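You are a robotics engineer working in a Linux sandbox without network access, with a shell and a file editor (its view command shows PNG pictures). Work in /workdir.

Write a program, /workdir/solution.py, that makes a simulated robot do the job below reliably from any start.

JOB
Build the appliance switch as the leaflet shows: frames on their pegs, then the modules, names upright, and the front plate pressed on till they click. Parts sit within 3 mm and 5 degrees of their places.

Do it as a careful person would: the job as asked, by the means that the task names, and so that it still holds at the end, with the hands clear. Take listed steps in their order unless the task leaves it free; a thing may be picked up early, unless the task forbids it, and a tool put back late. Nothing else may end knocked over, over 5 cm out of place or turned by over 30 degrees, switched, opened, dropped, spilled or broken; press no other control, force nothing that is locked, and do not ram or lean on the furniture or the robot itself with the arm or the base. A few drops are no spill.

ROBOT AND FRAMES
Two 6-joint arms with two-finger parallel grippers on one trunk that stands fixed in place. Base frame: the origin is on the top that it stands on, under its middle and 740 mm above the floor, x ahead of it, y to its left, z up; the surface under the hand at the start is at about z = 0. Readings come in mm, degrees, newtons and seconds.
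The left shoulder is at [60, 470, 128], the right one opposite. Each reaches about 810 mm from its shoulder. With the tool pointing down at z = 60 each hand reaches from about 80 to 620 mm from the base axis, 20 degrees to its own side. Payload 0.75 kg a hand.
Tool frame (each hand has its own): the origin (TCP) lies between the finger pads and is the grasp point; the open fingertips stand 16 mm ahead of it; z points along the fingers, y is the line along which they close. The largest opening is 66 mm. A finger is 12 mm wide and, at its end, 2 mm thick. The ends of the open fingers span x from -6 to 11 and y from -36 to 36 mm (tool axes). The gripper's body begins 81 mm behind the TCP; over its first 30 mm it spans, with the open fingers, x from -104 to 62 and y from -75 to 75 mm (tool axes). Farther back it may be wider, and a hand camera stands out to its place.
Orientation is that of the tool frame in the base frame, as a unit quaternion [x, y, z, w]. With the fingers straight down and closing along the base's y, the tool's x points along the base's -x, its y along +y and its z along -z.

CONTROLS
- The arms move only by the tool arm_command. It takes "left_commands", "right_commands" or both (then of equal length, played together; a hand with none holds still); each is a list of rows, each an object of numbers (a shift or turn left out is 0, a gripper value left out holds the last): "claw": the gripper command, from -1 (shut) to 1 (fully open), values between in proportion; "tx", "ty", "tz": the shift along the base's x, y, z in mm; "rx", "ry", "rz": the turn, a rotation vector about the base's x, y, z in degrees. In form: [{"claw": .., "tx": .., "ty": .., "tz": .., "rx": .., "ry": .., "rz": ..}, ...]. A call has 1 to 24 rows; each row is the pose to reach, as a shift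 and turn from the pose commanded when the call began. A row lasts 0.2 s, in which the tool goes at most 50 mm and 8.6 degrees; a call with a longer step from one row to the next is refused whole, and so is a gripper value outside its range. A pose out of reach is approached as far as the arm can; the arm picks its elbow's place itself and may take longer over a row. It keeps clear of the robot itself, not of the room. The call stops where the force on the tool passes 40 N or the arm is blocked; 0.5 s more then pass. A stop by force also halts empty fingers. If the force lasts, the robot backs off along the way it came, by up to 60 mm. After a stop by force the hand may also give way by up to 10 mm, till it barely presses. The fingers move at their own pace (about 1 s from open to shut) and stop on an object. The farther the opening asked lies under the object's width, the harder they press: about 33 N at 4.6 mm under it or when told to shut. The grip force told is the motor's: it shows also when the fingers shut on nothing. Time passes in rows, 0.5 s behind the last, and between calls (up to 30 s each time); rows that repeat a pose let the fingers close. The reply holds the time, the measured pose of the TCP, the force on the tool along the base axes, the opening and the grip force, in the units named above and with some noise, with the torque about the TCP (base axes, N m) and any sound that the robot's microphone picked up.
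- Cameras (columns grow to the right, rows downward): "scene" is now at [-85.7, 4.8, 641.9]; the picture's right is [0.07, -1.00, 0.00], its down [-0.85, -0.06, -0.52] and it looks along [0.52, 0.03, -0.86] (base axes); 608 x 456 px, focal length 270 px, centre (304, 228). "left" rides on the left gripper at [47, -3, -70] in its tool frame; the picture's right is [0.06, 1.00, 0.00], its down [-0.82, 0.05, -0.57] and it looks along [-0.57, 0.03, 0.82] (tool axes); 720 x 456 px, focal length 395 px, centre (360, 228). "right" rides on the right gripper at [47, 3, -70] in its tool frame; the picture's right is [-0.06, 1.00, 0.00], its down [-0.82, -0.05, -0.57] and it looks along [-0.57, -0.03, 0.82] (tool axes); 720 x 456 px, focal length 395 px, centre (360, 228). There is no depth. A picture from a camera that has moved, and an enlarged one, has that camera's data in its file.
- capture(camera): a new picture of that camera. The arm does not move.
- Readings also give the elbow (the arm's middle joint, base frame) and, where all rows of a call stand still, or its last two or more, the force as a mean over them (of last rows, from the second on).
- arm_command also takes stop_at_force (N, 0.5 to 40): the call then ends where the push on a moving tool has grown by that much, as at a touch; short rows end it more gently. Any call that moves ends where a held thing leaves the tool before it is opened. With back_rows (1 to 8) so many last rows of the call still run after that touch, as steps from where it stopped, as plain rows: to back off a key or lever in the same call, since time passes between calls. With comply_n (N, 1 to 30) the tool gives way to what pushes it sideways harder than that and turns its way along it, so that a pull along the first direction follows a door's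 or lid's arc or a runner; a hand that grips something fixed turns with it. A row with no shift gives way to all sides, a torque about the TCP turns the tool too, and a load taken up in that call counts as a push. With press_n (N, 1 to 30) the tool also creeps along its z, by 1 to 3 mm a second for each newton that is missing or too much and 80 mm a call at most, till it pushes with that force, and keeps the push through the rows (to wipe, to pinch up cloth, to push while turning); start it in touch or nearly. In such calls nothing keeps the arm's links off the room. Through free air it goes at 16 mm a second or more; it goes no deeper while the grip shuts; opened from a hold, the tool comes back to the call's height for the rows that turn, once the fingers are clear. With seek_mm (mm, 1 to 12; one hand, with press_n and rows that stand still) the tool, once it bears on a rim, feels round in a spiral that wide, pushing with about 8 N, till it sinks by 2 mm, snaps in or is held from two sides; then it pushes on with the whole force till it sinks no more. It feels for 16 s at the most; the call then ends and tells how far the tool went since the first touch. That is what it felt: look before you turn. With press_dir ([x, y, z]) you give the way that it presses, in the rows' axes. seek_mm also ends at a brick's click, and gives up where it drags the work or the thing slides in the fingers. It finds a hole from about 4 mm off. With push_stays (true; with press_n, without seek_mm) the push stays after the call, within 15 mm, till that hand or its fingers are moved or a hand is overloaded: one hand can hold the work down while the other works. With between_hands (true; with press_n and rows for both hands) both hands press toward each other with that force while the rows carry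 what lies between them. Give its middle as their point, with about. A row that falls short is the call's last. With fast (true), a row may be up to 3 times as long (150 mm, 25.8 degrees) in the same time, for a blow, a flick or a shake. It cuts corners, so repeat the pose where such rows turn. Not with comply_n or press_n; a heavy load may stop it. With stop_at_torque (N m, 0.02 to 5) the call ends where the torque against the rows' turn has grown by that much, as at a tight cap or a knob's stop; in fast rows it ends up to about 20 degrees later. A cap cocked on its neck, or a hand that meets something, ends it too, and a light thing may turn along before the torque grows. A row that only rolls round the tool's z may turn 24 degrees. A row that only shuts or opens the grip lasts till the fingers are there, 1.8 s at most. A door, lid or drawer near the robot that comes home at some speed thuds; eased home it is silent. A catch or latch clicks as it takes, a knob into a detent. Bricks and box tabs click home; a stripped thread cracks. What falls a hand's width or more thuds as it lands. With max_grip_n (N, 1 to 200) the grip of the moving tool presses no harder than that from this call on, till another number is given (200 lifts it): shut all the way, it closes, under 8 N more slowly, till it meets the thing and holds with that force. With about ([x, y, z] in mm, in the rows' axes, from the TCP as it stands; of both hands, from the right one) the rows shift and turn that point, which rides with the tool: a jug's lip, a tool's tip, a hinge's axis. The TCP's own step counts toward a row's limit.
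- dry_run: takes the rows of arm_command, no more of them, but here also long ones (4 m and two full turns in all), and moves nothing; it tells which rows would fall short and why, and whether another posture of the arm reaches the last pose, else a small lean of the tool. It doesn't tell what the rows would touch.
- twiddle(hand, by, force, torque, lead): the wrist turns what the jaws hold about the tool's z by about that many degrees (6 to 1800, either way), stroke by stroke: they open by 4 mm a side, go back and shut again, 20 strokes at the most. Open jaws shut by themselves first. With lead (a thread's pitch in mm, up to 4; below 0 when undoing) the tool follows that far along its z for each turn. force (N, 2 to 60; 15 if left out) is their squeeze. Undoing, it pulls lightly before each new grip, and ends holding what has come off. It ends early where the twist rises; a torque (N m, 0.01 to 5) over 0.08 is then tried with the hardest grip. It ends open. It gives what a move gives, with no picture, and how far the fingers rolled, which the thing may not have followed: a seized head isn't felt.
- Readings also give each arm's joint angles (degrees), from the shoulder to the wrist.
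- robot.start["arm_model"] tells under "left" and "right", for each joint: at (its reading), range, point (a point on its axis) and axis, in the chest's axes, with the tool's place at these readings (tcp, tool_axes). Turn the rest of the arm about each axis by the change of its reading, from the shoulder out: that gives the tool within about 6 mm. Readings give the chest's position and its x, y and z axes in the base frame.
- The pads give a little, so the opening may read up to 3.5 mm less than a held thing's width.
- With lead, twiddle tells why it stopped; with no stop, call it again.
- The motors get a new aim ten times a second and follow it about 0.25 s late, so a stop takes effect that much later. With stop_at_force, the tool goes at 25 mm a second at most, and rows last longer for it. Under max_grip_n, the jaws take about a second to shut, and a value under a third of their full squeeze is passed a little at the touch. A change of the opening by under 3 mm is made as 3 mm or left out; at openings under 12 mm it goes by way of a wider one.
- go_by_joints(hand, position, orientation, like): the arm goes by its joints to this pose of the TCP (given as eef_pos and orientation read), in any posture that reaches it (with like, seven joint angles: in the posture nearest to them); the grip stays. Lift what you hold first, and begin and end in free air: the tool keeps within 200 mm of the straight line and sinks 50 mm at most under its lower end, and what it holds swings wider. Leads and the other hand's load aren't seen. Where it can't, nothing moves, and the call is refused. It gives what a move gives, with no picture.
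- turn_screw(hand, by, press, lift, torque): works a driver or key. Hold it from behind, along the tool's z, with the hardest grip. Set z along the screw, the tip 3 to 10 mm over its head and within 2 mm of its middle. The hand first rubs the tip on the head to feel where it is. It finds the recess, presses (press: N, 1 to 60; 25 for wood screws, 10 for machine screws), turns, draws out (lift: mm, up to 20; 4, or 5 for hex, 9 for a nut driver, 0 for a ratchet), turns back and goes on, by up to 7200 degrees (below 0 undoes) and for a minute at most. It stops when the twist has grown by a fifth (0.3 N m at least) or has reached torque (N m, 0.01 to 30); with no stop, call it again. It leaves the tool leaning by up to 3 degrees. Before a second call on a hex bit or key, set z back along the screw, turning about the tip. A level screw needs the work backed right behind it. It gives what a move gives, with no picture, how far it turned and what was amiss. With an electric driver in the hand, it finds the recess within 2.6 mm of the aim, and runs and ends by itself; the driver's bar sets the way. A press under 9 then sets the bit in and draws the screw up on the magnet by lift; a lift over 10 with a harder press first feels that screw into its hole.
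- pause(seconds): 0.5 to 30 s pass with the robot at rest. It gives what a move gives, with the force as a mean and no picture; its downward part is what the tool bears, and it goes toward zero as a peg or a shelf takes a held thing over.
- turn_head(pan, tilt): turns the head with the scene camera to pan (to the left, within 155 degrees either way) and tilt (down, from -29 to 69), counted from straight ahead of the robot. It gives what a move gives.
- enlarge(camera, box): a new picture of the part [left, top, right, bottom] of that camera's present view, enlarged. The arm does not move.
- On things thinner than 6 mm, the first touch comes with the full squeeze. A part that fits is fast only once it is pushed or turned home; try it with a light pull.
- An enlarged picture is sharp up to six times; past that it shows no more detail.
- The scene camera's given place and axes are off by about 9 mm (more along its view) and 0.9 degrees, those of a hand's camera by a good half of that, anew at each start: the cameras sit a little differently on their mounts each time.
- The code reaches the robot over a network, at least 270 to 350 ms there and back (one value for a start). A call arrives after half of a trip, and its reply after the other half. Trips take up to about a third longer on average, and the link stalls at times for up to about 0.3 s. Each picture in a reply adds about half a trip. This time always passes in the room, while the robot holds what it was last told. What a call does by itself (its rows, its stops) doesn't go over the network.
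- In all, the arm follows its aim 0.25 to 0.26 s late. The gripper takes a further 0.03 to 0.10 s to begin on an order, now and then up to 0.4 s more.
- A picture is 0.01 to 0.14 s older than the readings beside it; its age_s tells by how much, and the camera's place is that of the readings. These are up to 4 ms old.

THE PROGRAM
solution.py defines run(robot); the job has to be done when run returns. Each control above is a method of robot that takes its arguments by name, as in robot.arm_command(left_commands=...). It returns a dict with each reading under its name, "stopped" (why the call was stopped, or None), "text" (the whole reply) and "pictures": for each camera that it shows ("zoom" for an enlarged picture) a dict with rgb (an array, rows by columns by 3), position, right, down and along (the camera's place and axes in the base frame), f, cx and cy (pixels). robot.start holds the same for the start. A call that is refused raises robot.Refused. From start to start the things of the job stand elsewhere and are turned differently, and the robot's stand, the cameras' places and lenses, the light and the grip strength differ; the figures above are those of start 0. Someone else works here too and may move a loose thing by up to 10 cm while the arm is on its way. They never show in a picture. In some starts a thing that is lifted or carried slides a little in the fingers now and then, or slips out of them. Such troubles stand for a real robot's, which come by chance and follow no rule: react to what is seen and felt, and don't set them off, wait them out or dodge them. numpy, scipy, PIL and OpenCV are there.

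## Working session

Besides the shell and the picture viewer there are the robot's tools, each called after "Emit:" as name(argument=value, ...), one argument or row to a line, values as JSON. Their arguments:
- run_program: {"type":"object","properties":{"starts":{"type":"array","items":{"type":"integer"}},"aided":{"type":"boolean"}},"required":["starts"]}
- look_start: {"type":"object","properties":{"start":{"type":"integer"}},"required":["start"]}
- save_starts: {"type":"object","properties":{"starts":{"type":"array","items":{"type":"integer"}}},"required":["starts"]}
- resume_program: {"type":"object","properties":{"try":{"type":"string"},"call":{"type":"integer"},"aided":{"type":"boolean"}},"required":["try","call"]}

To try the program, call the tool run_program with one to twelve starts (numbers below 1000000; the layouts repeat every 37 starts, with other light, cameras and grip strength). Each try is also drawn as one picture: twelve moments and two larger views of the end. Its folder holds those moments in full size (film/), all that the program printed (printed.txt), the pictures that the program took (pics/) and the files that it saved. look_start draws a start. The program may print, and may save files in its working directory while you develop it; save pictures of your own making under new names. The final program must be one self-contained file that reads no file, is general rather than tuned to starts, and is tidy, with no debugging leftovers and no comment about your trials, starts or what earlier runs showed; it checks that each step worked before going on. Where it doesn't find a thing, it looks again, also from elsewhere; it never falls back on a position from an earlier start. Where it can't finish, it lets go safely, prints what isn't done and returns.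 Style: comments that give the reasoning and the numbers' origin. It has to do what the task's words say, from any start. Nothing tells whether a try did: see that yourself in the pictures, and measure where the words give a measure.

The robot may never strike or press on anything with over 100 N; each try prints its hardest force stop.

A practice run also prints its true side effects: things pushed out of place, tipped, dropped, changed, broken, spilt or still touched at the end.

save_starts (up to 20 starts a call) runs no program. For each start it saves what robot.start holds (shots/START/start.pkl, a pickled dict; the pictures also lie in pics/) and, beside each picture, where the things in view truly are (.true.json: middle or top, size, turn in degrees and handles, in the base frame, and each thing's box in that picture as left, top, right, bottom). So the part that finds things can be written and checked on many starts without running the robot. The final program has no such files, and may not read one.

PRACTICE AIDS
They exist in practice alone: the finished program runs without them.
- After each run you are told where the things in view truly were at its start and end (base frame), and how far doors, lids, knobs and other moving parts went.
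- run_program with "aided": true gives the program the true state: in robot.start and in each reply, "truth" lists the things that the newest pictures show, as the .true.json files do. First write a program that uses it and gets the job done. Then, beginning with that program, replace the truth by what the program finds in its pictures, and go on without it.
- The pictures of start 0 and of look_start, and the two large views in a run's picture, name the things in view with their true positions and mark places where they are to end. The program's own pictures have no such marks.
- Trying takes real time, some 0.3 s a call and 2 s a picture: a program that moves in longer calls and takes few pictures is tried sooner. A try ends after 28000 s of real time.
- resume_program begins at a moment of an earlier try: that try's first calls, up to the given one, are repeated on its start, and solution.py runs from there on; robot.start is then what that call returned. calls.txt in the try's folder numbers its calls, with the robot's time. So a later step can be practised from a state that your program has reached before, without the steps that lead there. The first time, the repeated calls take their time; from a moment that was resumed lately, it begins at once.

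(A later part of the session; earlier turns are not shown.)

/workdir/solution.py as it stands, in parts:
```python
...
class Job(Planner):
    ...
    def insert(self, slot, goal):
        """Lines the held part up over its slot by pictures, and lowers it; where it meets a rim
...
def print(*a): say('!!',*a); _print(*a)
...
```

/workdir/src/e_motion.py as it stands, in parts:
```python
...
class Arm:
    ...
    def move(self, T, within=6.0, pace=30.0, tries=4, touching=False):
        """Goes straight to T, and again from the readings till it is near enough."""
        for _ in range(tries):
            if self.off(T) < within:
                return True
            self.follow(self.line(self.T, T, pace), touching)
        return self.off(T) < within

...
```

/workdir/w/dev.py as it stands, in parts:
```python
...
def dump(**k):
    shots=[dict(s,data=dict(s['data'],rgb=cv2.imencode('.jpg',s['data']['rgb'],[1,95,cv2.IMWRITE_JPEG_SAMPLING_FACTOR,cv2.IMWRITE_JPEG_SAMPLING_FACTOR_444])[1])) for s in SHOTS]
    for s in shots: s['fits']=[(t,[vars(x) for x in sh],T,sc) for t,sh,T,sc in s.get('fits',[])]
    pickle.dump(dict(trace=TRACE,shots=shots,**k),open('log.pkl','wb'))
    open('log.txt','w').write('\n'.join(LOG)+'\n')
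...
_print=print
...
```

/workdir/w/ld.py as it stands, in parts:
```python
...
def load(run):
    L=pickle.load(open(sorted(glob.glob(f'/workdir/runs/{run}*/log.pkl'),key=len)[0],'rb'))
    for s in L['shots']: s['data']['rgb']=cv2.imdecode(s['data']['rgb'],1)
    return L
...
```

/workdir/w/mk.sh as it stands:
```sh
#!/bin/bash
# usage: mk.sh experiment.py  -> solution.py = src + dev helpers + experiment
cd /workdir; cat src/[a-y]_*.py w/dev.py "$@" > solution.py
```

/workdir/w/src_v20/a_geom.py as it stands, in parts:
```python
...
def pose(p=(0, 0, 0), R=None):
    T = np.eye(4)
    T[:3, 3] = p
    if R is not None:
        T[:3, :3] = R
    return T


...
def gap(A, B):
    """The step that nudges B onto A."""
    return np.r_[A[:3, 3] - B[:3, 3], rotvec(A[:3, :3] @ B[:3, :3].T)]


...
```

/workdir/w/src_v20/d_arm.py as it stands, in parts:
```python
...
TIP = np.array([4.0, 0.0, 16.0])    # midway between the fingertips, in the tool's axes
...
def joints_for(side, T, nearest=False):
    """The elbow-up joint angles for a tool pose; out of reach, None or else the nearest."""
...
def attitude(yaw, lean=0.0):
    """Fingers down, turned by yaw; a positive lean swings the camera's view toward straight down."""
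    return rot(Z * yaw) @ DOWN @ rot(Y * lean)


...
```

Emit:
run_program(
  starts=[59,60,61,62,63,64,66,68,69,70,73],
)

```text
start 59: the program ran to its end; ended at 1356 s after 660 calls; force stops 0; side effects: none; picture: runs/021_start59/film.png
truly, at the start (base frame, mm): grid frame middle [146.0, 241.0, 4.0], turned -77.0 degrees; grid frame middle [288.0, 233.0, 12.0], turned -91.0 degrees; red switch module middle [346.0, -240.0, 12.0], turned 74.0 degrees; fuse module middle [145.0, -77.0, 18.0], turned -120.0 degrees; black switch module middle [384.0, -121.0, 20.0], turned -116.0 degrees; fuse module middle [231.0, -140.0, 18.0], turned -63.0 degrees; blue switch module middle [443.0, -191.0, 20.0], turned -106.0 degrees; green switch module middle [346.0, -182.0, 20.0], turned -108.0 degrees; fuse module middle [171.0, -329.0, 18.0], turned -95.0 degrees; brass front plate middle [252.0, 441.0, 8.0], turned -178.0 degrees; grid switch leaflet middle [568.0, 102.0, 133.0], turned -80.0 degrees
truly, at the end (base frame, mm): red switch module middle [320.0, 77.0, 52.0], turned -90.0 degrees; fuse module middle [259.0, 77.0, 51.0], turned -90.0 degrees; black switch module middle [320.0, 52.0, 52.0], turned -90.0 degrees; fuse module middle [260.0, 52.0, 51.0], turned -90.0 degrees; blue switch module middle [321.0, 27.0, 52.0], turned -90.0 degrees; fuse module middle [260.0, 2.0, 51.0], turned 90.0 degrees; green switch module middle [321.0, 2.0, 52.0], turned -90.0 degrees; fuse module middle [260.0, 27.0, 51.0], turned -90.0 degrees; brass front plate middle [290.0, 40.0, 54.0], turned -90.0 degrees
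The switch is built.

start 60: the program ran to its end; ended at 1364 s after 650 calls; force stops 0; side effects: none; picture: runs/021_start60/film.png
truly, at the start (base frame, mm): grid frame middle [194.0, 186.0, 8.0], turned -96.0 degrees; grid frame middle [370.0, 197.0, 12.0], turned -87.0 degrees; red switch module middle [434.0, -375.0, 12.0], turned -32.0 degrees; fuse module middle [179.0, -200.0, 18.0], turned -87.0 degrees; black switch module middle [403.0, -227.0, 12.0], turned 103.0 degrees; fuse module middle [254.0, -250.0, 18.0], turned -94.0 degrees; blue switch module middle [361.0, -396.0, 20.0], turned -116.0 degrees; fuse module middle [152.0, -311.0, 12.0], turned 34.0 degrees; green switch module middle [358.0, -295.0, 20.0], turned -83.0 degrees; fuse module middle [290.0, -351.0, 12.0], turned 3.0 degrees; brass front plate middle [284.0, 394.0, 8.0], turned -91.0 degrees; grid switch leaflet middle [594.0, -63.0, 133.0], turned -96.0 degrees
truly, at the end (base frame, mm): grid frame middle [260.0, -60.0, 50.0], turned -90.0 degrees; red switch module middle [321.0, -23.0, 52.0], turned -91.0 degrees; fuse module middle [260.0, -48.0, 51.0], turned -90.0 degrees; black switch module middle [320.0, -48.0, 52.0], turned -91.0 degrees; fuse module middle [260.0, -73.0, 51.0], turned -90.0 degrees; blue switch module middle [320.0, -73.0, 52.0], turned -90.0 degrees; fuse module middle [259.0, -98.0, 51.0], turned 90.0 degrees; green switch module middle [319.0, -98.0, 52.0], turned -90.0 degrees; fuse module middle [261.0, -23.0, 51.0], turned -90.0 degrees; brass front plate middle [290.0, -60.0, 54.0], turned -90.0 degrees; valve actuator middle [265.0, 825.0, 26.0], turned -90.0 degrees
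The switch is built.

start 61: the program ran to its end; ended at 1383 s after 657 calls; force stops 0; side effects: none; picture: runs/021_start61/film.png
truly, at the start (base frame, mm): grid frame middle [160.0, 281.0, 4.0], turned -77.0 degrees; grid frame middle [244.0, 231.0, 12.0], turned -89.0 degrees; red switch module middle [426.0, -230.0, 20.0], turned -97.0 degrees; fuse module middle [217.0, -106.0, 18.0], turned -72.0 degrees; black switch module middle [343.0, -121.0, 12.0], turned 65.0 degrees; fuse module middle [242.0, -157.0, 18.0], turned -93.0 degrees; blue switch module middle [373.0, -323.0, 12.0], turned -49.0 degrees; fuse module middle [184.0, -225.0, 18.0], turned -78.0 degrees; green switch module middle [443.0, -127.0, 20.0], turned -62.0 degrees; fuse module middle [215.0, -311.0, 18.0], turned -125.0 degrees; brass front plate middle [263.0, 478.0, 8.0], turned -65.0 degrees; grid switch leaflet middle [546.0, 139.0, 133.0], turned -98.0 degrees
truly, at the end (base frame, mm): red switch module middle [319.0, 77.0, 52.0], turned -90.0 degrees; fuse module middle [261.0, 77.0, 51.0], turned -91.0 degrees; black switch module middle [319.0, 52.0, 52.0], turned -90.0 degrees; fuse module middle [260.0, 52.0, 51.0], turned -90.0 degrees; blue switch module middle [319.0, 27.0, 52.0], turned -90.0 degrees; fuse module middle [260.0, 27.0, 51.0], turned -90.0 degrees; green switch module middle [320.0, 3.0, 52.0], turned -90.0 degrees; fuse module middle [261.0, 2.0, 51.0], turned -90.0 degrees; brass front plate middle [290.0, 40.0, 54.0], turned -90.0 degrees; grid switch leaflet middle [546.0, 139.0, 133.0], turned -98.0 degrees
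near frame: the frame is no longer where it was
The switch is built.

start 62: the program ran to its end; ended at 1216 s after 599 calls; force stops 0; side effects: none; picture: runs/021_start62/film.png
truly, at the start (base frame, mm): grid frame middle [134.0, 241.0, 4.0], turned -100.0 degrees; grid frame middle [261.0, 270.0, 11.0], turned -97.0 degrees; red switch module middle [327.0, -287.0, 12.0], turned 112.0 degrees; fuse module middle [234.0, -180.0, 18.0], turned -92.0 degrees; black switch module middle [350.0, -171.0, 20.0], turned -75.0 degrees; fuse module middle [122.0, -148.0, 18.0], turned -109.0 degrees; blue switch module middle [209.0, -401.0, 20.0], turned -78.0 degrees; fuse module middle [200.0, -246.0, 18.0], turned -96.0 degrees; green switch module middle [281.0, -225.0, 20.0], turned -104.0 degrees; fuse module middle [212.0, -312.0, 12.0], turned -133.0 degrees; brass front plate middle [329.0, 471.0, 8.0], turned 138.0 degrees; grid switch leaflet middle [542.0, -85.0, 133.0], turned -79.0 degrees
truly, at the end (base frame, mm): red switch module middle [271.0, 27.0, 52.0], turned -90.0 degrees; fuse module middle [209.0, 27.0, 51.0], turned -90.0 degrees; black switch module middle [270.0, 2.0, 52.0], turned -90.0 degrees; fuse module middle [209.0, 2.0, 51.0], turned -90.0 degrees; blue switch module middle [271.0, -23.0, 52.0], turned -90.0 degrees; fuse module middle [210.0, -23.0, 51.0], turned -90.0 degrees; green switch module middle [270.0, -48.0, 52.0], turned -90.0 degrees; fuse module middle [210.0, -48.0, 51.0], turned 90.0 degrees; brass front plate middle [240.0, -10.0, 54.0], turned 90.0 degrees; insulating tape middle [590.0, -510.0, 10.0], turned -90.0 degrees
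blue switch: the fingers do not get round the part
blue switch: the fingers do not get round the part
blue switch: the fingers do not get round the part
The switch is built.

start 63: the program ran to its end; ended at 1240 s after 599 calls; force stops 0; side effects: none; picture: runs/021_start63/film.png
truly, at the start (base frame, mm): grid frame middle [145.0, 99.0, 4.0], turned -86.0 degrees; grid frame middle [293.0, 149.0, 12.0], turned -87.0 degrees; red switch module middle [377.0, -352.0, 20.0], turned -77.0 degrees; fuse module middle [235.0, -196.0, 12.0], turned 87.0 degrees; black switch module middle [344.0, -202.0, 20.0], turned -84.0 degrees; fuse module middle [153.0, -225.0, 18.0], turned -91.0 degrees; blue switch module middle [337.0, -413.0, 12.0], turned -101.0 degrees; fuse module middle [298.0, -278.0, 18.0], turned -61.0 degrees; green switch module middle [379.0, -281.0, 20.0], turned -104.0 degrees; fuse module middle [206.0, -348.0, 18.0], turned -115.0 degrees; brass front plate middle [333.0, 387.0, 8.0], turned -128.0 degrees; grid switch leaflet middle [560.0, -95.0, 133.0], turned -103.0 degrees; insulating tape middle [640.0, -560.0, 10.0], turned -90.0 degrees
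truly, at the end (base frame, mm): red switch module middle [320.0, -23.0, 52.0], turned -90.0 degrees; fuse module middle [259.0, -97.0, 51.0], turned -90.0 degrees; black switch module middle [319.0, -47.0, 52.0], turned -90.0 degrees; fuse module middle [259.0, -22.0, 51.0], turned -90.0 degrees; blue switch module middle [319.0, -73.0, 52.0], turned -90.0 degrees; fuse module middle [259.0, -47.0, 51.0], turned -90.0 degrees; green switch module middle [319.0, -98.0, 52.0], turned -90.0 degrees; fuse module middle [259.0, -72.0, 51.0], turned -90.0 degrees; brass front plate middle [290.0, -60.0, 54.0], turned -90.0 degrees; valve actuator middle [265.0, 825.0, 26.0], turned -90.0 degrees
fuse 4: the module is no longer where it was
fuse 4: something lies where the module was to be set down
The switch is built.

start 64: the program ran to its end; ended at 1558 s after 763 calls; force stops 0; side effects: none; picture: runs/021_start64/film.png
truly, at the start (base frame, mm): grid frame middle [150.0, 96.0, 4.0], turned -109.0 degrees; grid frame middle [314.0, 147.0, 12.0], turned -90.0 degrees; red switch module middle [337.0, -354.0, 20.0], turned -75.0 degrees; fuse module middle [188.0, -233.0, 18.0], turned -100.0 degrees; black switch module middle [339.0, -219.0, 20.0], turned -123.0 degrees; fuse module middle [255.0, -246.0, 12.0], turned 105.0 degrees; blue switch module middle [448.0, -393.0, 12.0], turned -85.0 degrees; fuse module middle [164.0, -346.0, 18.0], turned -108.0 degrees; green switch module middle [373.0, -275.0, 20.0], turned -87.0 degrees; fuse module middle [240.0, -360.0, 12.0], turned -11.0 degrees; brass front plate middle [253.0, 348.0, 8.0], turned 62.0 degrees; grid switch leaflet middle [543.0, -111.0, 133.0], turned -87.0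 degrees; insulating tape middle [640.0, -560.0, 10.0], turned -90.0 degrees
truly, at the end (base frame, mm): red switch module middle [321.0, -22.0, 52.0], turned -90.0 degrees; fuse module middle [261.0, -23.0, 51.0], turned -90.0 degrees; black switch module middle [320.0, -48.0, 52.0], turned -90.0 degrees; fuse module middle [261.0, -72.0, 51.0], turned -90.0 degrees; blue switch module middle [320.0, -73.0, 52.0], turned -90.0 degrees; fuse module middle [261.0, -47.0, 51.0], turned -90.0 degrees; green switch module middle [320.0, -97.0, 52.0], turned -90.0 degrees; fuse module middle [260.0, -97.0, 51.0], turned 90.0 degrees; brass front plate middle [290.0, -60.0, 54.0], turned 90.0 degrees
fuse 4: the fingers do not get round the part
fuse 4: the fingers do not get round the part
fuse 4: the fingers do not get round the part
fuse 4: the fingers do not get round the part
fuse 4: the fingers do not get round the part
fuse 4: the right arm does not get there
fuse 4: the fingers do not get round the part
fuse 4: the fingers do not get round the part
fuse 4: the fingers do not get round the part
fuse 4: the fingers do not get round the part
fuse 4: the right arm does not get there
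The switch is built.

start 66: the program ran to its end; ended at 1040 s after 525 calls; force stops 0; side effects: none; picture: runs/021_start66/film.png
truly, at the start (base frame, mm): grid frame middle [151.0, 262.0, 4.0], turned -91.0 degrees; grid frame middle [345.0, 265.0, 12.0], turned -90.0 degrees; red switch module middle [332.0, -230.0, 20.0], turned -79.0 degrees; fuse module middle [251.0, -101.0, 18.0], turned -75.0 degrees; black switch module middle [348.0, -110.0, 12.0], turned 21.0 degrees; fuse module middle [175.0, -99.0, 18.0], turned -100.0 degrees; blue switch module middle [449.0, -317.0, 20.0], turned -76.0 degrees; fuse module middle [227.0, -199.0, 18.0], turned -68.0 degrees; green switch module middle [354.0, -179.0, 20.0], turned -88.0 degrees; fuse module middle [298.0, -341.0, 18.0], turned -118.0 degrees; brass front plate middle [301.0, 455.0, 8.0], turned 118.0 degrees; grid switch leaflet middle [518.0, -41.0, 133.0], turned -93.0 degrees
truly, at the end (base frame, mm): red switch module middle [321.0, 77.0, 52.0], turned -90.0 degrees; fuse module middle [260.0, 77.0, 51.0], turned -90.0 degrees; black switch module middle [321.0, 52.0, 52.0], turned -90.0 degrees; fuse module middle [260.0, 52.0, 50.0], turned -90.0 degrees; blue switch module middle [321.0, 27.0, 52.0], turned -90.0 degrees; fuse module middle [260.0, 27.0, 51.0], turned -91.0 degrees; green switch module middle [321.0, 2.0, 52.0], turned -90.0 degrees; fuse module middle [261.0, 3.0, 51.0], turned -90.0 degrees; brass front plate middle [290.0, 40.0, 54.0], turned 90.0 degrees
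The switch is built.

start 68: the program ran to its end; ended at 1337 s after 674 calls; force stops 0; side effects: none; picture: runs/021_start68/film.png
truly, at the start (base frame, mm): grid frame middle [173.0, 180.0, 4.0], turned -118.0 degrees; grid frame middle [382.0, 168.0, 10.0], turned -88.0 degrees; red switch module middle [473.0, -259.0, 12.0], turned 19.0 degrees; fuse module middle [199.0, -208.0, 18.0], turned -110.0 degrees; black switch module middle [436.0, -193.0, 20.0], turned -60.0 degrees; fuse module middle [176.0, -262.0, 18.0], turned -108.0 degrees; blue switch module middle [382.0, -361.0, 20.0], turned -92.0 degrees; fuse module middle [252.0, -346.0, 12.0], turned 109.0 degrees; green switch module middle [395.0, -303.0, 20.0], turned -99.0 degrees; fuse module middle [255.0, -277.0, 18.0], turned -78.0 degrees; brass front plate middle [302.0, 401.0, 8.0], turned 172.0 degrees; grid switch leaflet middle [600.0, 9.0, 133.0], turned -97.0 degrees
truly, at the end (base frame, mm): red switch module middle [321.0, -23.0, 52.0], turned -90.0 degrees; fuse module middle [260.0, -23.0, 51.0], turned -90.0 degrees; black switch module middle [320.0, -48.0, 52.0], turned -90.0 degrees; fuse module middle [260.0, -73.0, 51.0], turned -90.0 degrees; blue switch module middle [321.0, -73.0, 52.0], turned -90.0 degrees; fuse module middle [261.0, -98.0, 51.0], turned 90.0 degrees; green switch module middle [321.0, -98.0, 52.0], turned -90.0 degrees; fuse module middle [260.0, -48.0, 51.0], turned -90.0 degrees; brass front plate middle [290.0, -60.0, 54.0], turned 90.0 degrees; valve actuator middle [265.0, 825.0, 26.0], turned -90.0 degrees
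red switch: no hold was found for the module
fuse 1: the fingers shut to 39 mm, not 34
The switch is built.

start 69: the program ran to its end; ended at 1441 s after 713 calls; force stops 0; side effects: none; picture: runs/021_start69/film.png
truly, at the start (base frame, mm): grid frame middle [128.0, 260.0, 4.0], turned -101.0 degrees; grid frame middle [301.0, 332.0, 12.0], turned -92.0 degrees; red switch module middle [445.0, -161.0, 20.0], turned -62.0 degrees; fuse module middle [228.0, -68.0, 12.0], turned -87.0 degrees; black switch module middle [384.0, -89.0, 20.0], turned -87.0 degrees; fuse module middle [190.0, -131.0, 12.0], turned 81.0 degrees; blue switch module middle [419.0, -277.0, 20.0], turned -96.0 degrees; fuse module middle [137.0, -63.0, 18.0], turned -80.0 degrees; green switch module middle [360.0, -171.0, 20.0], turned -116.0 degrees; fuse module middle [129.0, -263.0, 18.0], turned -82.0 degrees; brass front plate middle [415.0, 535.0, 8.0], turned 147.0 degrees; grid switch leaflet middle [518.0, 184.0, 133.0], turned -86.0 degrees
truly, at the end (base frame, mm): red switch module middle [320.0, 127.0, 52.0], turned -90.0 degrees; fuse module middle [260.0, 77.0, 51.0], turned 90.0 degrees; black switch module middle [320.0, 102.0, 52.0], turned -90.0 degrees; fuse module middle [260.0, 52.0, 51.0], turned 90.0 degrees; blue switch module middle [320.0, 77.0, 52.0], turned -90.0 degrees; fuse module middle [259.0, 127.0, 51.0], turned -90.0 degrees; green switch module middle [319.0, 52.0, 52.0], turned -90.0 degrees; fuse module middle [259.0, 102.0, 51.0], turned -90.0 degrees; brass front plate middle [290.0, 90.0, 54.0], turned 90.0 degrees; grid switch leaflet middle [518.0, 184.0, 133.0], turned -86.0 degrees
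far frame: the frame is no longer where it was
The switch is built.

start 70: the program ran to its end; ended at 1167 s after 558 calls; force stops 0; side effects: none; picture: runs/021_start70/film.png
truly, at the start (base frame, mm): grid frame middle [149.0, 286.0, 9.0], turned -75.0 degrees; grid frame middle [295.0, 265.0, 12.0], turned -90.0 degrees; red switch module middle [295.0, -233.0, 20.0], turned -80.0 degrees; fuse module middle [113.0, -128.0, 12.0], turned 9.0 degrees; black switch module middle [336.0, -126.0, 12.0], turned -106.0 degrees; fuse module middle [217.0, -188.0, 18.0], turned -101.0 degrees; blue switch module middle [291.0, -289.0, 20.0], turned -90.0 degrees; fuse module middle [166.0, -247.0, 18.0], turned -125.0 degrees; green switch module middle [327.0, -181.0, 20.0], turned -83.0 degrees; fuse module middle [188.0, -311.0, 18.0], turned -106.0 degrees; brass front plate middle [310.0, 426.0, 8.0], turned -91.0 degrees; grid switch leaflet middle [519.0, -74.0, 133.0], turned -91.0 degrees
truly, at the end (base frame, mm): red switch module middle [269.0, 77.0, 52.0], turned -90.0 degrees; fuse module middle [209.0, 2.0, 50.0], turned 90.0 degrees; black switch module middle [270.0, 53.0, 52.0], turned -90.0 degrees; fuse module middle [209.0, 77.0, 51.0], turned -90.0 degrees; blue switch module middle [269.0, 27.0, 52.0], turned -90.0 degrees; fuse module middle [209.0, 52.0, 51.0], turned -90.0 degrees; green switch module middle [269.0, 3.0, 52.0], turned -90.0 degrees; fuse module middle [210.0, 27.0, 51.0], turned -90.0 degrees; brass front plate middle [240.0, 40.0, 54.0], turned -90.0 degrees; insulating tape middle [590.0, -460.0, 10.0], turned -90.0 degrees
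The switch is built.

start 73: the program ran to its end; ended at 1200 s after 596 calls; force stops 0; side effects: none; picture: runs/021_start73/film.png
truly, at the start (base frame, mm): grid frame middle [91.0, 157.0, 4.0], turned -58.0 degrees; grid frame middle [351.0, 229.0, 8.0], turned -90.0 degrees; red switch module middle [390.0, -214.0, 20.0], turned -110.0 degrees; fuse module middle [88.0, -119.0, 18.0], turned -114.0 degrees; black switch module middle [319.0, -158.0, 12.0], turned -157.0 degrees; fuse module middle [158.0, -165.0, 12.0], turned -98.0 degrees; blue switch module middle [392.0, -288.0, 20.0], turned -80.0 degrees; fuse module middle [87.0, -208.0, 18.0], turned -130.0 degrees; green switch module middle [286.0, -262.0, 20.0], turned -73.0 degrees; fuse module middle [192.0, -372.0, 18.0], turned -115.0 degrees; brass front plate middle [401.0, 451.0, 8.0], turned -84.0 degrees; grid switch leaflet middle [527.0, 101.0, 133.0], turned -81.0 degrees
truly, at the end (base frame, mm): red switch module middle [271.0, 27.0, 52.0], turned -90.0 degrees; fuse module middle [210.0, 27.0, 51.0], turned -90.0 degrees; black switch module middle [271.0, 2.0, 52.0], turned -90.0 degrees; fuse module middle [210.0, -48.0, 51.0], turned 90.0 degrees; blue switch module middle [271.0, -23.0, 52.0], turned -90.0 degrees; fuse module middle [210.0, 2.0, 51.0], turned -90.0 degrees; green switch module middle [271.0, -48.0, 52.0], turned -90.0 degrees; fuse module middle [210.0, -22.0, 50.0], turned -90.0 degrees; brass front plate middle [240.0, -10.0, 54.0], turned -90.0 degrees; insulating tape middle [590.0, -510.0, 10.0], turned -90.0 degrees
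The switch is built.
```

```bash
cd /workdir; awk '/^fuse 4/{f=1} f' runs/021_start64/log.txt | head -90 | cut -c1-200; grep found runs/021_start64/log.txt
```

```text
fuse 4 : module [ 235.6 -360.    11.5] direct None shift (8.9, 'right', 45, 180, 48, array([ 232., -352.]), -150) call 402 shot 76
   part 0.88 163 [-5.2  2.3  0.7 -0.2 -0.2 -0.4]  #76
     at grasp [-9.   0.2 12.1 -0.7 -0.1 -0.7] F [-1.7, 0.9, 2.5] o57.9 c409 
!! fuse 4: the fingers do not get round the part
fuse 4 : module [ 230.5 -357.7   12.2] direct None shift (9.0, 'right', 45, 0, -48, array([ 232., -352.]), 180) call 413 shot 77
  travel lacks 0.3
   part 0.86 166 [ 1.5  1.6  1.5  0.1 -0.3  0.1]  #77
     at grasp [-17.8   4.2  31.7  -0.3  -1.    0.3] F [24.2, 10.7, -17.5] o55.6 c425 
!! fuse 4: the fingers do not get round the part
fuse 4 : module [ 232.  -356.1   13.7] direct None shift (12.9, 'right', 45, 180, 48, array([ 232., -352.]), -150) call 429 shot 78
  travel lacks 4.9
   part 0.88 150 [-1.2 -1.5 -1.7 -0.1  0.2 -0.2]  #78
     at grasp [-7.6  1.2 13.1 -0.1 -0.5 -0.1] F [-0.5, 1.5, 3.5] o57.9 c436 
!! fuse 4: the fingers do not get round the part
fuse 4 : module [ 230.7 -357.7   12. ] direct None shift (12.3, 'right', 34, 180, 48, array([ 232., -352.]), -150) call 440 shot 79
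   part 0.84 138 [-0.4 -0.1  0.1 -0.   0.1  0. ]  #79
     at grasp [-5.6  0.3  7.9 -0.1 -0.1  0. ] F [-1.1, 1.5, 4.1] o47.8 c448 
!! fuse 4: the fingers do not get round the part
fuse 4 : module [ 230.3 -357.7   12.1] direct None shift (13.0, 'right', 45, 0, -48, array([ 232., -352.]), 180) call 452 shot 80
  travel lacks 0.2
   part 0.87 164 [ 1.9  1.8  1.7  0.2 -0.3  0.2]  #80
     at grasp [-15.9   4.2  20.    0.1  -0.3   0.3] F [-1.7, 6.7, 5.4] o56.9 c465 
!! fuse 4: the fingers do not get round the part
fuse 4 : module [ 232.2 -355.9   13.8] direct None shift (12.3, 'right', 45, 180, 36, array([ 232., -352.]), -150) call 469 shot 81
  travel lacks 7.1
!! fuse 4: the right arm does not get there
fuse 4 : module [ 232.2 -355.9   13.8] direct None shift (16.9, 'right', 45, 180, 48, array([ 232., -352.]), -150) call 474 shot 81
   part 0.86 151 [-1.9 -1.9 -1.6 -0.2  0.2 -0.1]  #81
     at grasp [-7.9 -0.6 11.7 -0.6  0.  -0.4] F [-1.0, -0.2, 2.5] o57.9 c480 
!! fuse 4: the fingers do not get round the part
fuse 4 : module [ 230.3 -357.8   12.2] direct None shift (16.6, 'right', 34, 180, 48, array([ 232., -352.]), -150) call 484 shot 82
   part 0.83 137 [ 0.5 -0.  -0.4 -0.  -0.1 -0. ]  #82
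     at grasp [-7.4  0.   9.3 -0.1 -0.   0.4] F [-1.1, -0.7, 4.1] o47.8 c492 
!! fuse 4: the fingers do not get round the part
fuse 4 : module [ 230.8 -357.9   11.8] direct None shift (17.5, 'right', 45, 0, -48, array([ 232., -352.]), 180) call 496 shot 83
   part 0.86 166 [ 1.5  1.9  1.9  0.2 -0.2  0.1]  #83
     at grasp [-18.5   3.8  28.   -0.8  -0.5   0.5] F [12.6, 12.1, -12.3] o55.6 c508 
!! fuse 4: the fingers do not get round the part
fuse 4 : module [ 232.3 -356.    13.7] direct None shift (14.9, 'right', 34, 0, -48, array([ 232., -352.]), 180) call 512 shot 84
  travel lacks 12.4
   part 0.87 166 [-0.  -0.2  0.2  0.1  0.1  0. ]  #84
     at grasp [-9.9  2.7 13.2  0.4  0.3  0.4] F [-0.9, 3.7, 5.7] o47.5 c520 
!! fuse 4: the fingers do not get round the part
fuse 4 : module [ 232.3 -356.2   13.9] direct None shift (16.4, 'right', 45, 180, 36, array([ 232., -352.]), -150) call 524 shot 85
  travel lacks 0.8
!! fuse 4: the right arm does not get there
fuse 4 : module [ 232.3 -356.2   13.9] direct None shift (13.2, 'right', 45, 0, -84, array([ 235.9, -349.8]), 30) call 530 shot 85
   anew module 0.65 0.65  #85
   part 0.65 167 [ 0.4 -0.6 -0.3  0.   0.2  0.1]  #85
     at grasp [-0.1 -0.3  0.8  0.1  0.2  0.1] F [1.6, 0.1, 3.2] o57.9 c536 
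     shut [-0.9 -0.7 -0.1 -0.   0.3  0.1] F [-0.6, -2.1, 4.3] o43.8 c537 
   held 0.92 [0.4 0.  0.3 0.1 0.7 0.2]  #86
   held 0.97 [-0.  -0.   0.1  0.1  0.1  0. ]  #87
     down [-0.2  0.6  4.8 -0.   0.1  0. ] F [0.4, 1.9, 3.1] o43.8 c542 
     down [ 0.1  0.8  1.4 -0.1  0.1 -0. ] F [-0.9, 1.5, 12.5] o43.8 c543 
     down [ 0.5  0.9  1.2 -0.1 -0.  -0. ] F [-2.4, -1.4, 18.5] o43.8 c544 
     down [ 1.   1.3  0.8  0.4 -0.3 -0.2] F [-0.9, 1.2, 19.0] o43.8 c545 
fuse 4 : module [ 236.8 -348.5   12.8] direct None shift (5.1, 'right', 45, 0, -42, array([ 232., -352.]), 180) call 549 shot 88
   part 0.81 194 [ 1.2  0.1  2.  -0.5  0.5 -0. ]  #88
     at grasp [-0.5  0.3  0.2  0.  -0.  -0.1] F [0.7, 2.0, 2.3] o57.9 c554 
     shut [-0.8  0.1 -0.1  0.   0.2  0. ] F [4.0, 3.0, 2.9] o43.8 c555 
   held 0.79 [-0.4  0.   0.4 -0.1 -0.4  0.1]  #89
   held 0.81 [-0.1 -0.   0.1  0.1  0.   0.1]  #90
     down [-0.1 -0.6  6.8  0.1  0.1  0.2] F [0.4, 0.6, 2.5] o43.8 c563 
     down [-0.3 -0.7  4.1  0.   0.4  0.2] F [0.7, -0.1, 3.4] o43.8 c564 
     down [-0.3 -1.   1.  -0.1  0.4  0.2] F [0.6, -0.3, 3.1] o43.8 c565 
     down [-0.4 -1.   1.  -0.1  0.5  0.2] F [1.7, -1.0, 11.3] o43.8 c566 
     down [-0.6 -0.9  0.9 -0.   0.5  0.2] F [1.7, -1.6, 12.5] o43.8 c567 
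fuse 4 : module [ 231.4 -352.9   22.9] direct (1.0, 'right', 180, 0) shift None call 571 shot 91
   part 0.96 144 [-2.4 -0.7  0.8 -0.2 -0.3  0.3]  #91
   it is fuse  #91
fuse 4 : fuse [ 229.1 -353.6   23.7] direct (1.0, 'right', 0, 0) shift None call 574 shot 92
   part 0.86 218 [ 2.4  1.6 -0.1  0.1 -0.5  0. ]  #92
     at grasp [ 0.  -0.2  0.4  0.1  0.1  0.2] F [2.0, 0.4, 1.6] o47.8 c579 
     shut [-0.1 -0.2  0.3  0.1  0.1  0.2] F [4.2, 3.3, 2.1] o32.8 c580 
   held 0.77 [-0.  -0.   0.3  0.1 -0.2  0.2]  #93
   held 0.7 [-0.1  0.   0.2 -0.   0.1 -0. ]  #94
   box 0.73 1084 [-1.2  2.4  0.4  0.2  0.3 -0. ]  #94
   row 0.77 216 [ 0.6 -0.2 -0.1  0.   0.3 -0.4]  #94
   held 0.81 [ 0.   0.  -0.1 -0.   0.  -0. ]  #95
   box 0.67 1233 [-1.1  2.   0.6  0.2  0.2 -0.1]  #95
   row 0.77 247 [ 0.8  0.   0.5 -0.1  0.4 -0.1]  #95
     aligned [-0.   0.4 24.2  0.2 -0.1 -0.1] F [-1.3, -3.0, -0.4] o32.8 c595 
     down [-0.8 -0.1 20.5  0.2  0.1  0.3] F [0.6, 0.6, 3.3] o32.8 c596 
     down [ 0.1 -0.7 17.1 -0.  -0.1 -0.1] F [0.3, 1.2, 3.0] o32.8 c597 
     down [ 0.2 -0.6 14.6  0.  -0.1  0.2] F [1.2, 2.1, 5.8] o32.8 c598 
     8 N [ 0.3 -0.6 14.2  0.  -0.1  0.2] F [0.1, -2.3, 4.3] o32.8 c599 
     12 N [ 0.2 -0.5 10.  -0.3  0.1  0.2] F [1.7, 0.2, 5.2] o32.8 c600 
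     12 N [ 0.3 -0.2  7.7 -0.3  0.1  0.1] F [2.8, 2.8, 10.1] o32.8 c601 
     12 N [ 0.3 -0.2  7.5 -0.3  0.1  0.1] F [2.9, 0.3, 12.9] o32.8 c602 
  found plate [251.7 348.2   1. ] 61 0 0.83
  found frame [147.1  97.9   0.2] 71 1 0.87
  found frame [311.1 147.4   7.9] 90 0 0.76
  found fuse [ 157.1 -342.6   25.7] 72 1 0.9
  found module [ 250.1 -248.3   14.3] -76 84 0.9
  found green [ 366.3 -275.3   26.3] -88 2 0.89
  found black [ 332.9 -219.6   25.2] -124 1 0.89
  found fuse [ 182.5 -230.1   25. ] 80 1 0.87
  found red [ 330.4 -353.4   25. ] -75 0 0.87
  found blue [ 440.6 -392.4   13.7] -84 84 0.86
  found module [ 229.7 -358.2   14.7] 170 84 0.81
```

```bash
cd /workdir; awk '/^blue switch/{f=1} f' runs/021_start62/log.txt | head -40 | cut -c1-200; grep found runs/021_start62/log.txt
```

```text
blue switch : blue [ 210.  -400.    26.2] direct (0.1, 'right', 180, 0) shift None call 168 shot 43
   part 0.9 212 [ 3.5 -3.  -2.3  0.8 -0.5 -0.1]  #43
     at grasp [ 0.9 -0.3 12.2 -0.   0.1  0.1] F [-0.8, -0.1, 3.3] o47.9 c174 
!! blue switch: the fingers do not get round the part
blue switch : blue [ 213.5 -403.    23.8] direct (0.1, 'right', 0, 0) shift None call 178 shot 44
   part 0.9 215 [ 0.8  3.6 -0.4  0.2  0.3 -0. ]  #44
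     at grasp [ 0.3 -0.6  8.8  0.  -0.1  0.1] F [-0.1, -0.3, 3.2] o47.9 c187 
!! blue switch: the fingers do not get round the part
blue switch : blue [ 214.3 -399.4   23.4] direct (0.8, 'right', 180, -12) shift None call 191 shot 45
   part 0.86 234 [-0.2 -3.  -0.3  0.  -0.2  0. ]  #45
     at grasp [-0.6  0.4  5.6 -0.   0.4 -0.4] F [3.1, 1.2, 0.2] o47.9 c197 
!! blue switch: the fingers do not get round the part
blue switch : blue [ 214.  -402.4   23.1] direct (0.8, 'right', 0, 12) shift None call 201 shot 46
   part 0.88 231 [ 0.5  3.1  1.1 -0.4  0.2  0.1]  #46
     at grasp [ 0.1 -0.4  0.8 -0.1  0.4  0. ] F [2.0, 0.5, 2.0] o47.9 c208 
     shut [ 0.1 -0.3  0.4 -0.   0.4  0. ] F [3.9, -1.2, 1.5] o32.7 c209 
   held 0.85 [ 0.   0.1  1.3 -0.2  0.3  0.1]  #47
   held 0.79 [-0.1  0.   0.2 -0.1  0.  -0. ]  #48
   box 0.79 1109 [ 1.1  2.2  1.   0.5  0.4 -0.1]  #48
   row 0.78 421 [ 0.2 -0.  -0.1  0.  -0.  -0.1]  #48
   held 0.82 [ 0.1  0.  -0.2 -0.  -0.  -0. ]  #49
   box 0.74 1298 [ 1.4  1.8  0.9  0.5  0.4 -0.1]  #49
   row 0.71 526 [ 0.2 -0.   0.   0.1 -0.1 -0. ]  #49
     aligned [-0.  -0.2 24.1 -0.1 -0.1  0.3] F [5.5, 9.9, -0.5] o32.7 c216 
     down [-1.8  1.1 21.6  0.1  0.3  0. ] F [-0.9, -1.6, 2.2] o32.7 c217 
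     down [-0.9  0.7 19.  -0.   0.3 -0.1] F [-0.5, 0.4, 2.4] o32.7 c218 
     down [-0.3  0.9 16.3 -0.   0.2 -0.1] F [-0.3, -1.7, 3.1] o32.7 c219 
     8 N [-0.4  0.5 14.8  0.1  0.1 -0.1] F [-0.4, 1.0, 3.2] o32.7 c220 
     12 N [-0.9 -0.8 10.6 -0.6  0.3  0.1] F [1.1, 5.2, 4.8] o32.7 c221 
     12 N [-0.9 -1.2  7.8 -0.6  0.3  0. ] F [2.1, 6.3, 10.8] o32.7 c222 
     12 N [-0.9 -1.1  7.7 -0.7  0.2 -0. ] F [-2.1, -0.4, 11.3] o32.7 c223 
     16 N [-0.6 -0.8  5.7 -0.3 -0.1  0.1] F [-1.9, 1.9, 12.2] o32.7 c224 
     20 N [-0.2 -0.6  1.1 -0.3 -0.1  0. ] F [-2.6, 0.9, 13.4] o32.7 c225 ['heard: snap']
   box 0.76 1179 [ 1.5  2.3  1.3  0.6  0.5 -0.2]  #50
   row 0.75 384 [ 0.2 -0.   0.1 -0.  -0.1 -0. ]  #50
   placed 0.79 227 [ 1.7  0.4  1.   0.2 -2.8  0.1] True  #50
green switch : green [ 286.7 -226.    22.3] direct (0.2, 'right', 180, 0) shift None call 229 shot 51
   part 0.89 217 [-3.8 -0.8  1.7 -0.4 -0.2 -0.2]  #51
     at grasp [-0.4 -0.3  0.5 -0.2 -0.1  0. ] F [-0.4, -0.5, 2.2] o47.9 c236 
     shut [-0.2 -0.   0.4 -0.1 -0.1  0. ] F [-0.7, -1.2, 2.0] o32.7 c237 
  found plate [329.9 470.8  -0.9] 138 1 0.8
  found frame [134.3 240.2  -0.1] 80 1 0.94
  found frame [261.1 269.1   4.5] 83 6 0.84
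  found fuse [ 123.4 -151.2   24.7] 71 0 0.91
  found fuse [ 235.  -181.2   26.6] 88 1 0.89
  found fuse [ 199.6 -248.5   26.4] 84 1 0.86
  found green [ 281.1 -225.8   27.1] -104 0 0.86
  found blue [ 210.  -400.    26.2] -78 1 0.85
  found module [ 328.4 -287.6   16.6] -65 82 0.83
  found module [ 215.2 -309.7   15. ] 47 84 0.79
  found black [ 349.1 -170.7   28.1] -75 3 0.79
```

```bash
cd /workdir; cat w/t31.py; cat w/ld.py; python3 - <<'EOF'
import pickle,sys
sys.path.insert(0,'/workdir')
from solution import *
for run,calls in (('021_start62',[171,172,173,186,196,207]),('021_start64',[408,424,435,447,464,473,535])):
    d=pickle.load(open(f'runs/{run}/log.pkl','rb'))
    for c in calls:
        t=d['trace'][c]
        print(run,c,'q',t[4],'aim',np.array(t[3])[-1] if np.ndim(t[3])==2 else t[3])
        print('    ',[l for l in t[5].split('\n') if not re.match(r'(left|right)_|chest|head|t:',l)])
EOF
```

```text
exec(open('/workdir/w/ld.py').read())
L=load(sys.argv[1])
for i in eval(sys.argv[2]):
    n,b,l,aims,q,t=L['trace'][i]
    ls=[x.split(':',1)[1].strip() if x.startswith(n) else x for x in t.split('\n') if x.startswith((n+'_eef',n+'_wrist',n+'_open',n+'_grasp','heard','stopp','t:'))]
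    print(i,np.shape(aims),' | '.join(ls))
import glob,pickle,sys,time,json
for f in sorted(glob.glob('/workdir/src/[a-y]_*.py')): exec(compile(open(f).read(),f,'exec'))
np.set_printoptions(precision=2,suppress=True,linewidth=200)
SIDE=dict(left=-1,right=1)
def overlay(pic,items,k=1,text=''):
    im=cv2.resize(np.clip(pic.rgb[...,::-1],0,255).astype('u1'),None,fx=k,fy=k,interpolation=cv2.INTER_CUBIC)
    for it in items:
        o=Outline(pic,it[0],it[1],it[2] if len(it)>2 else (),3)
        for u in o.pixels: cv2.circle(im,tuple(np.round(((u+.5)*k-.5)*8).astype(int)),6,(255,0,255),-1,cv2.LINE_AA,3)
    cv2.putText(im,text,(4,im.shape[0]-8),0,0.6,(0,255,255),2)
    return im
def sheet(ims,nc,fn,w=None):
    ims=list(ims)
    while len(ims)%nc: ims.append(ims[0]*0)
    im=np.vstack([np.hstack(ims[i:i+nc]) for i in range(0,len(ims),nc)])
    if w: im=cv2.resize(im,(w,im.shape[0]*w//im.shape[1]),interpolation=cv2.INTER_AREA)
    cv2.imwrite(fn,im)
def readpose(r,h): return pose(r[h+'_eef_pos'],Rotation.from_quat(r[h+'_orientation']).as_matrix())
TRACE=[];SHOTS=[]
def load(run):
    L=pickle.load(open(sorted(glob.glob(f'/workdir/runs/{run}*/log.pkl'),key=len)[0],'rb'))
    for s in L['shots']: s['data']['rgb']=cv2.imdecode(s['data']['rgb'],1)
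    return L
def unsolid(d):
    s=Solid.__new__(Solid); s.__dict__.update(d); return s
def shotpic(s):
    T=s['T']; return Picture(s['data'],T,s['bench'],moved(fingers(s['opening']),T@inv(s['mount'])))
def note(*a): pass
def say(*a): print(*a)
IDS=[]
def truth(s):
    out={}
    for f in glob.glob(f'/workdir/shots/{s%37}/pics/*.true.json'):
        for t in json.load(open(f))['things']: out[t['name'],tuple(t['centre'])]=t
    return list(out.values())
def middle(shape,T):
    c=np.vstack([s.corners for s in shape]); return apply(T,(c.min(0)+c.max(0))/2)
021_start62 171 q [ 23.1 -26.5 150.6   2.4  57.5 -78.1] aim [ 23.5 -24.4 152.6   2.6  53.9 -77.6]
     ["right hand out of reach, approached as far as the arm can: row 2 (row 2: the arm would meet the robot's body; short by 4.0 mm and 0.0 degrees)", "right joints allow a turn about the tool's z of: [0.0, -20.0]"]
021_start62 172 q [ 23.1 -26.4 150.7   2.4  57.3 -78. ] aim [ 23.5 -24.4 152.6   2.6  53.9 -77.5]
     ["right joints allow a turn about the tool's z of: [0.0, -20.0]"]
021_start62 173 q [ 23.  -26.5 150.6   2.5  57.5 -78.2] aim [ 23.5 -24.4 152.6   2.6  53.9 -77.5]
     ["right joints allow a turn about the tool's z of: [250.0, -90.0]"]
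021_start62 186 q [ 21.  -25.9 151.1   2.9  56.4  99.7] aim [ 21.4 -24.  152.5   2.9  53.8 100.1]
     ["right joints allow a turn about the tool's z of: [0.0, -20.0]"]
021_start62 196 q [   7.7  -25.6  152.4   17.5   56.7 -101.7] aim [   7.4  -24.5  153.5   17.9   54.8 -103.1]
     ["right joints allow a turn about the tool's z of: [0.0, -20.0]"]
021_start62 207 q [  6.3 -23.9 152.4  17.2  55.6  76.2] aim [  6.7 -23.8 153.1  17.4  55.   76. ]
     ["right joints allow a turn about the tool's z of: [0.0, -10.0]"]
021_start64 408 q [ 75.7 -18.2 160.  -55.7  47.6 125.9] aim [ 71.7 -14.6 161.4 -61.4  42.3 129.2]
     ["right joints allow a turn about the tool's z of: [0.0, -110.0]"]
021_start64 424 q [ 82.7 -22.2 158.9 -51.7  54.  -54.5] aim [ 74.1 -13.4 161.6 -61.8  42.6 -47.7]
     ["right hand out of reach, approached as far as the arm can: row 1 (row 1: the arm would meet the robot's body; short by 6.0 mm and 0.0 degrees)", "right joints allow a turn about the tool's z of: [10.0, -10.0]"]
021_start64 435 q [ 75.5 -18.6 160.3 -56.7  47.2 126.3] aim [ 71.6 -14.5 161.4 -61.4  42.3 129.3]
     ["right joints allow a turn about the tool's z of: [0.0, -110.0]"]
021_start64 447 q [ 78.5 -19.1 160.4 -54.5  48.5 126.8] aim [ 76.  -16.3 161.3 -57.6  45.5 129. ]
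     ["right joints allow a turn about the tool's z of: [0.0, -40.0]"]
021_start64 464 q [ 80.8 -19.8 159.9 -53.7  50.1 -52.6] aim [ 73.9 -13.4 161.6 -61.8  42.5 -47.9]
     ["right joints allow a turn about the tool's z of: [0.0, 0.0]"]
021_start64 473 q [ 98.6 -18.  159.3 -53.6  65.4 126.5] aim [ 97.2 -14.1 160.2 -56.8  63.  145.3]
     ["right hand out of reach, approached as far as the arm can: row 3 (row 3: the arm would meet the robot's body; short by 5.0 mm and 5.0 degrees)", "right joints allow a turn about the tool's z of: [0.0, -90.0]"]
021_start64 535 q [  36.4  -13.2  147.5   -4.5   44.4 -132.4] aim [  36.8  -12.7  148.    -4.7   44.  -131.7]
     ["right joints allow a turn about the tool's z of: [300.0, -40.0]"]
```

```bash
cd /workdir; cat > w/x_dry.py <<'EOF'
def run(robot):
    rng=np.random.default_rng(1); out=[]
    arms={n:Arm(robot,n) for n in("left","right")}
    a=arms["left"]; a.move(pose((230,430,230),attitude(0)),8)
    a=arms["right"]; origin=a.told
    for k in range(900):
        mast=k%5==4
        yaw,lean=rng.uniform(0,360),rng.uniform(-50,50); R=attitude(yaw,lean)
        z=rng.uniform(3,90)
        az=np.radians(rng.uniform(-90,10) if mast else rng.uniform(-10,110)); d=np.array([np.cos(az),np.sin(az),0])
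        c=np.zeros(3) if mast else np.array([60,-470,0.])
        Ts=[pose(c+d*r+Z*z-R@TIP,R) for r in np.linspace(320,90,24)]
        q=joints_for(1,Ts[0])
        if q is None or abs(q[5])>150 or abs(q[3])>100: continue
        rows=[dict(zip(("tx","ty","tz","rx","ry","rz"),map(float,gap(T,origin)))) for T in Ts]
        try: r=robot.dry_run(right_commands=rows); t=r["text"]
        except robot.Refused as e: t="REF "+str(e)
        out.append((mast,yaw,lean,z,az,Ts,t))
    pickle.dump(out,open('dry.pkl','wb')); _print(len(out)); _print(out[0][-1][:600])
EOF
bash w/mk.sh w/x_dry.py
```

```text
(no output)
```

Emit:
run_program(
  starts=[0],
)

```text
start 0: the program ran to its end; ended at 254 s after 731 calls; force stops 0; side effects: none; picture: runs/022_start0/film.png
truly, at the start (base frame, mm): grid frame middle [153.0, 73.0, 4.0], turned -92.0 degrees; grid frame middle [376.0, 179.0, 12.0], turned -93.0 degrees; red switch module middle [445.0, -231.0, 20.0], turned -48.0 degrees; fuse module middle [153.0, -220.0, 18.0], turned -103.0 degrees; black switch module middle [352.0, -193.0, 20.0], turned -92.0 degrees; fuse module middle [311.0, -260.0, 18.0], turned -48.0 degrees; blue switch module middle [454.0, -378.0, 20.0], turned -98.0 degrees; fuse module middle [297.0, -326.0, 18.0], turned -82.0 degrees; green switch module middle [453.0, -288.0, 20.0], turned -80.0 degrees; fuse module middle [261.0, -399.0, 18.0], turned -78.0 degrees; brass front plate middle [281.0, 399.0, 8.0], turned 30.0 degrees; grid switch leaflet middle [587.0, 53.0, 133.0], turned -79.0 degrees
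truly, at the end (base frame, mm): grid frame middle [153.0, 73.0, 4.0], turned -92.0 degrees; grid frame middle [376.0, 179.0, 12.0], turned -93.0 degrees; red switch module middle [445.0, -231.0, 20.0], turned -48.0 degrees; fuse module middle [153.0, -220.0, 18.0], turned -103.0 degrees; black switch module middle [352.0, -193.0, 20.0], turned -92.0 degrees; fuse module middle [311.0, -260.0, 18.0], turned -48.0 degrees; blue switch module middle [454.0, -378.0, 20.0], turned -98.0 degrees; fuse module middle [297.0, -326.0, 18.0], turned -82.0 degrees; green switch module middle [453.0, -288.0, 20.0], turned -80.0 degrees; fuse module middle [261.0, -399.0, 18.0], turned -78.0 degrees; brass front plate middle [281.0, 399.0, 8.0], turned 30.0 degrees; grid switch leaflet middle [587.0, 53.0, 133.0], turned -79.0 degrees; valve actuator middle [265.0, 825.0, 26.0], turned -90.0 degrees
730
right hand would fall short: row 1, 2, 3, 4, 5, 6, 7, 8, 9, 10, 11, 12, 13, 14, 15, 16, 17, 18, 19, 20, 21, 22, 23, 24 (row 1: joint 6 at its end (1 is at the shoulder); short by 223.0 mm and 89.0 degrees; no clear posture reaches the last pose from here)
```

```bash
cd /workdir; python3 - <<'EOF'
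import pickle,re,collections
D=pickle.load(open('runs/022_start0/dry.pkl','rb'))
c=collections.Counter(re.sub(r'[-0-9.]+','N',d[-1].split('(',1)[-1])[:150] for d in D)
for k,v in c.most_common(20): print(v,k)
for d in D[1:12]: print(d[0],round(d[1]),round(d[2]),round(d[3]),d[-1][:260])
EOF
```

```text
520 row N: the arm would meet the robot's body; short by N mm and N degrees; no clear posture reaches the last pose from here)
70 every row is in reach
66 row N: joint N at its end (N is at the shoulder); short by N mm and N degrees; no clear posture reaches the last pose from here)
40 row N: the arm would meet the robot's body; short by N mm and N degrees; no clear posture reaches the last pose from here; it does with the tool turne
14 row N: the arm would meet the robot's body; short by N mm and N degrees; another posture of the arm reaches the last pose)
10 row N: joint N at its end (N is at the shoulder); short by N mm and N degrees; another posture of the arm reaches the last pose)
7 row N: joint N at its end (N is at the shoulder); short by N mm and N degrees; no clear posture reaches the last pose from here; it does with the tool
2 row N: the arm can't take that pose from this posture; short by N mm and N degrees; no clear posture reaches the last pose from here)
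1 row N: the arm can't take that pose from this posture; short by N mm and N degrees; no clear posture reaches the last pose from here; it does with the
False 112 -8 75 right hand would fall short: row 18, 19, 20, 21, 22, 23, 24 (row 18: the arm would meet the robot's body; short by 4.0 mm and 0.0 degrees; no clear posture reaches the last pose from here)
False 119 29 29 right hand would fall short: row 18, 19, 20, 21, 22, 23, 24 (row 18: the arm would meet the robot's body; short by 10.0 mm and 0.0 degrees; no clear posture reaches the last pose from here)
True 48 -10 21 right hand would fall short: row 24 (row 24: the arm would meet the robot's body; short by 6.0 mm and 0.0 degrees; no clear posture reaches the last pose from here; it does with the tool turned by [-2.0, 30.0, 4.0] degrees about the base axes)
False 346 22 50 right hand would fall short: row 20, 21, 22, 23, 24 (row 20: the arm would meet the robot's body; short by 4.0 mm and 0.0 degrees; no clear posture reaches the last pose from here)
False 58 47 48 right hand would fall short: row 20, 21, 22, 23, 24 (row 20: the arm would meet the robot's body; short by 13.0 mm and 0.0 degrees; no clear posture reaches the last pose from here)
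False 224 28 56 right hand would fall short: row 1, 2, 3, 4, 5, 6, 7, 8, 9, 10, 11, 12, 13, 14, 15, 16, 17, 18, 19, 20, 21, 22, 23, 24 (row 1: joint 6 at its end (1 is at the shoulder); short by 136.0 mm and 47.0 degrees; no clear posture reaches the last pose from here)
True 14 3 43 right hand would fall short: row 1, 2 (row 1: the arm would meet the robot's body; short by 25.0 mm and 1.0 degrees; no clear posture reaches the last pose from here; it does with the tool turned by [-4.0, 15.0, 0.0] degrees about the base axes)
False 231 35 55 right hand would fall short: row 16, 17, 18, 19, 20, 21, 22, 23, 24 (row 16: the arm would meet the robot's body; short by 11.0 mm and 0.0 degrees; no clear posture reaches the last pose from here)
False 302 1 47 right hand would fall short: row 18, 19, 20, 21, 22, 23, 24 (row 18: the arm would meet the robot's body; short by 6.0 mm and 0.0 degrees; no clear posture reaches the last pose from here)
False 53 32 62 right hand would fall short: row 21, 22, 23, 24 (row 21: the arm would meet the robot's body; short by 4.0 mm and 0.0 degrees; no clear posture reaches the last pose from here)
False 69 30 20 right hand would fall short: row 18, 19, 20, 21, 22, 23, 24 (row 18: the arm would meet the robot's body; short by 9.0 mm and 0.0 degrees; no clear posture reaches the last pose from here)
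```

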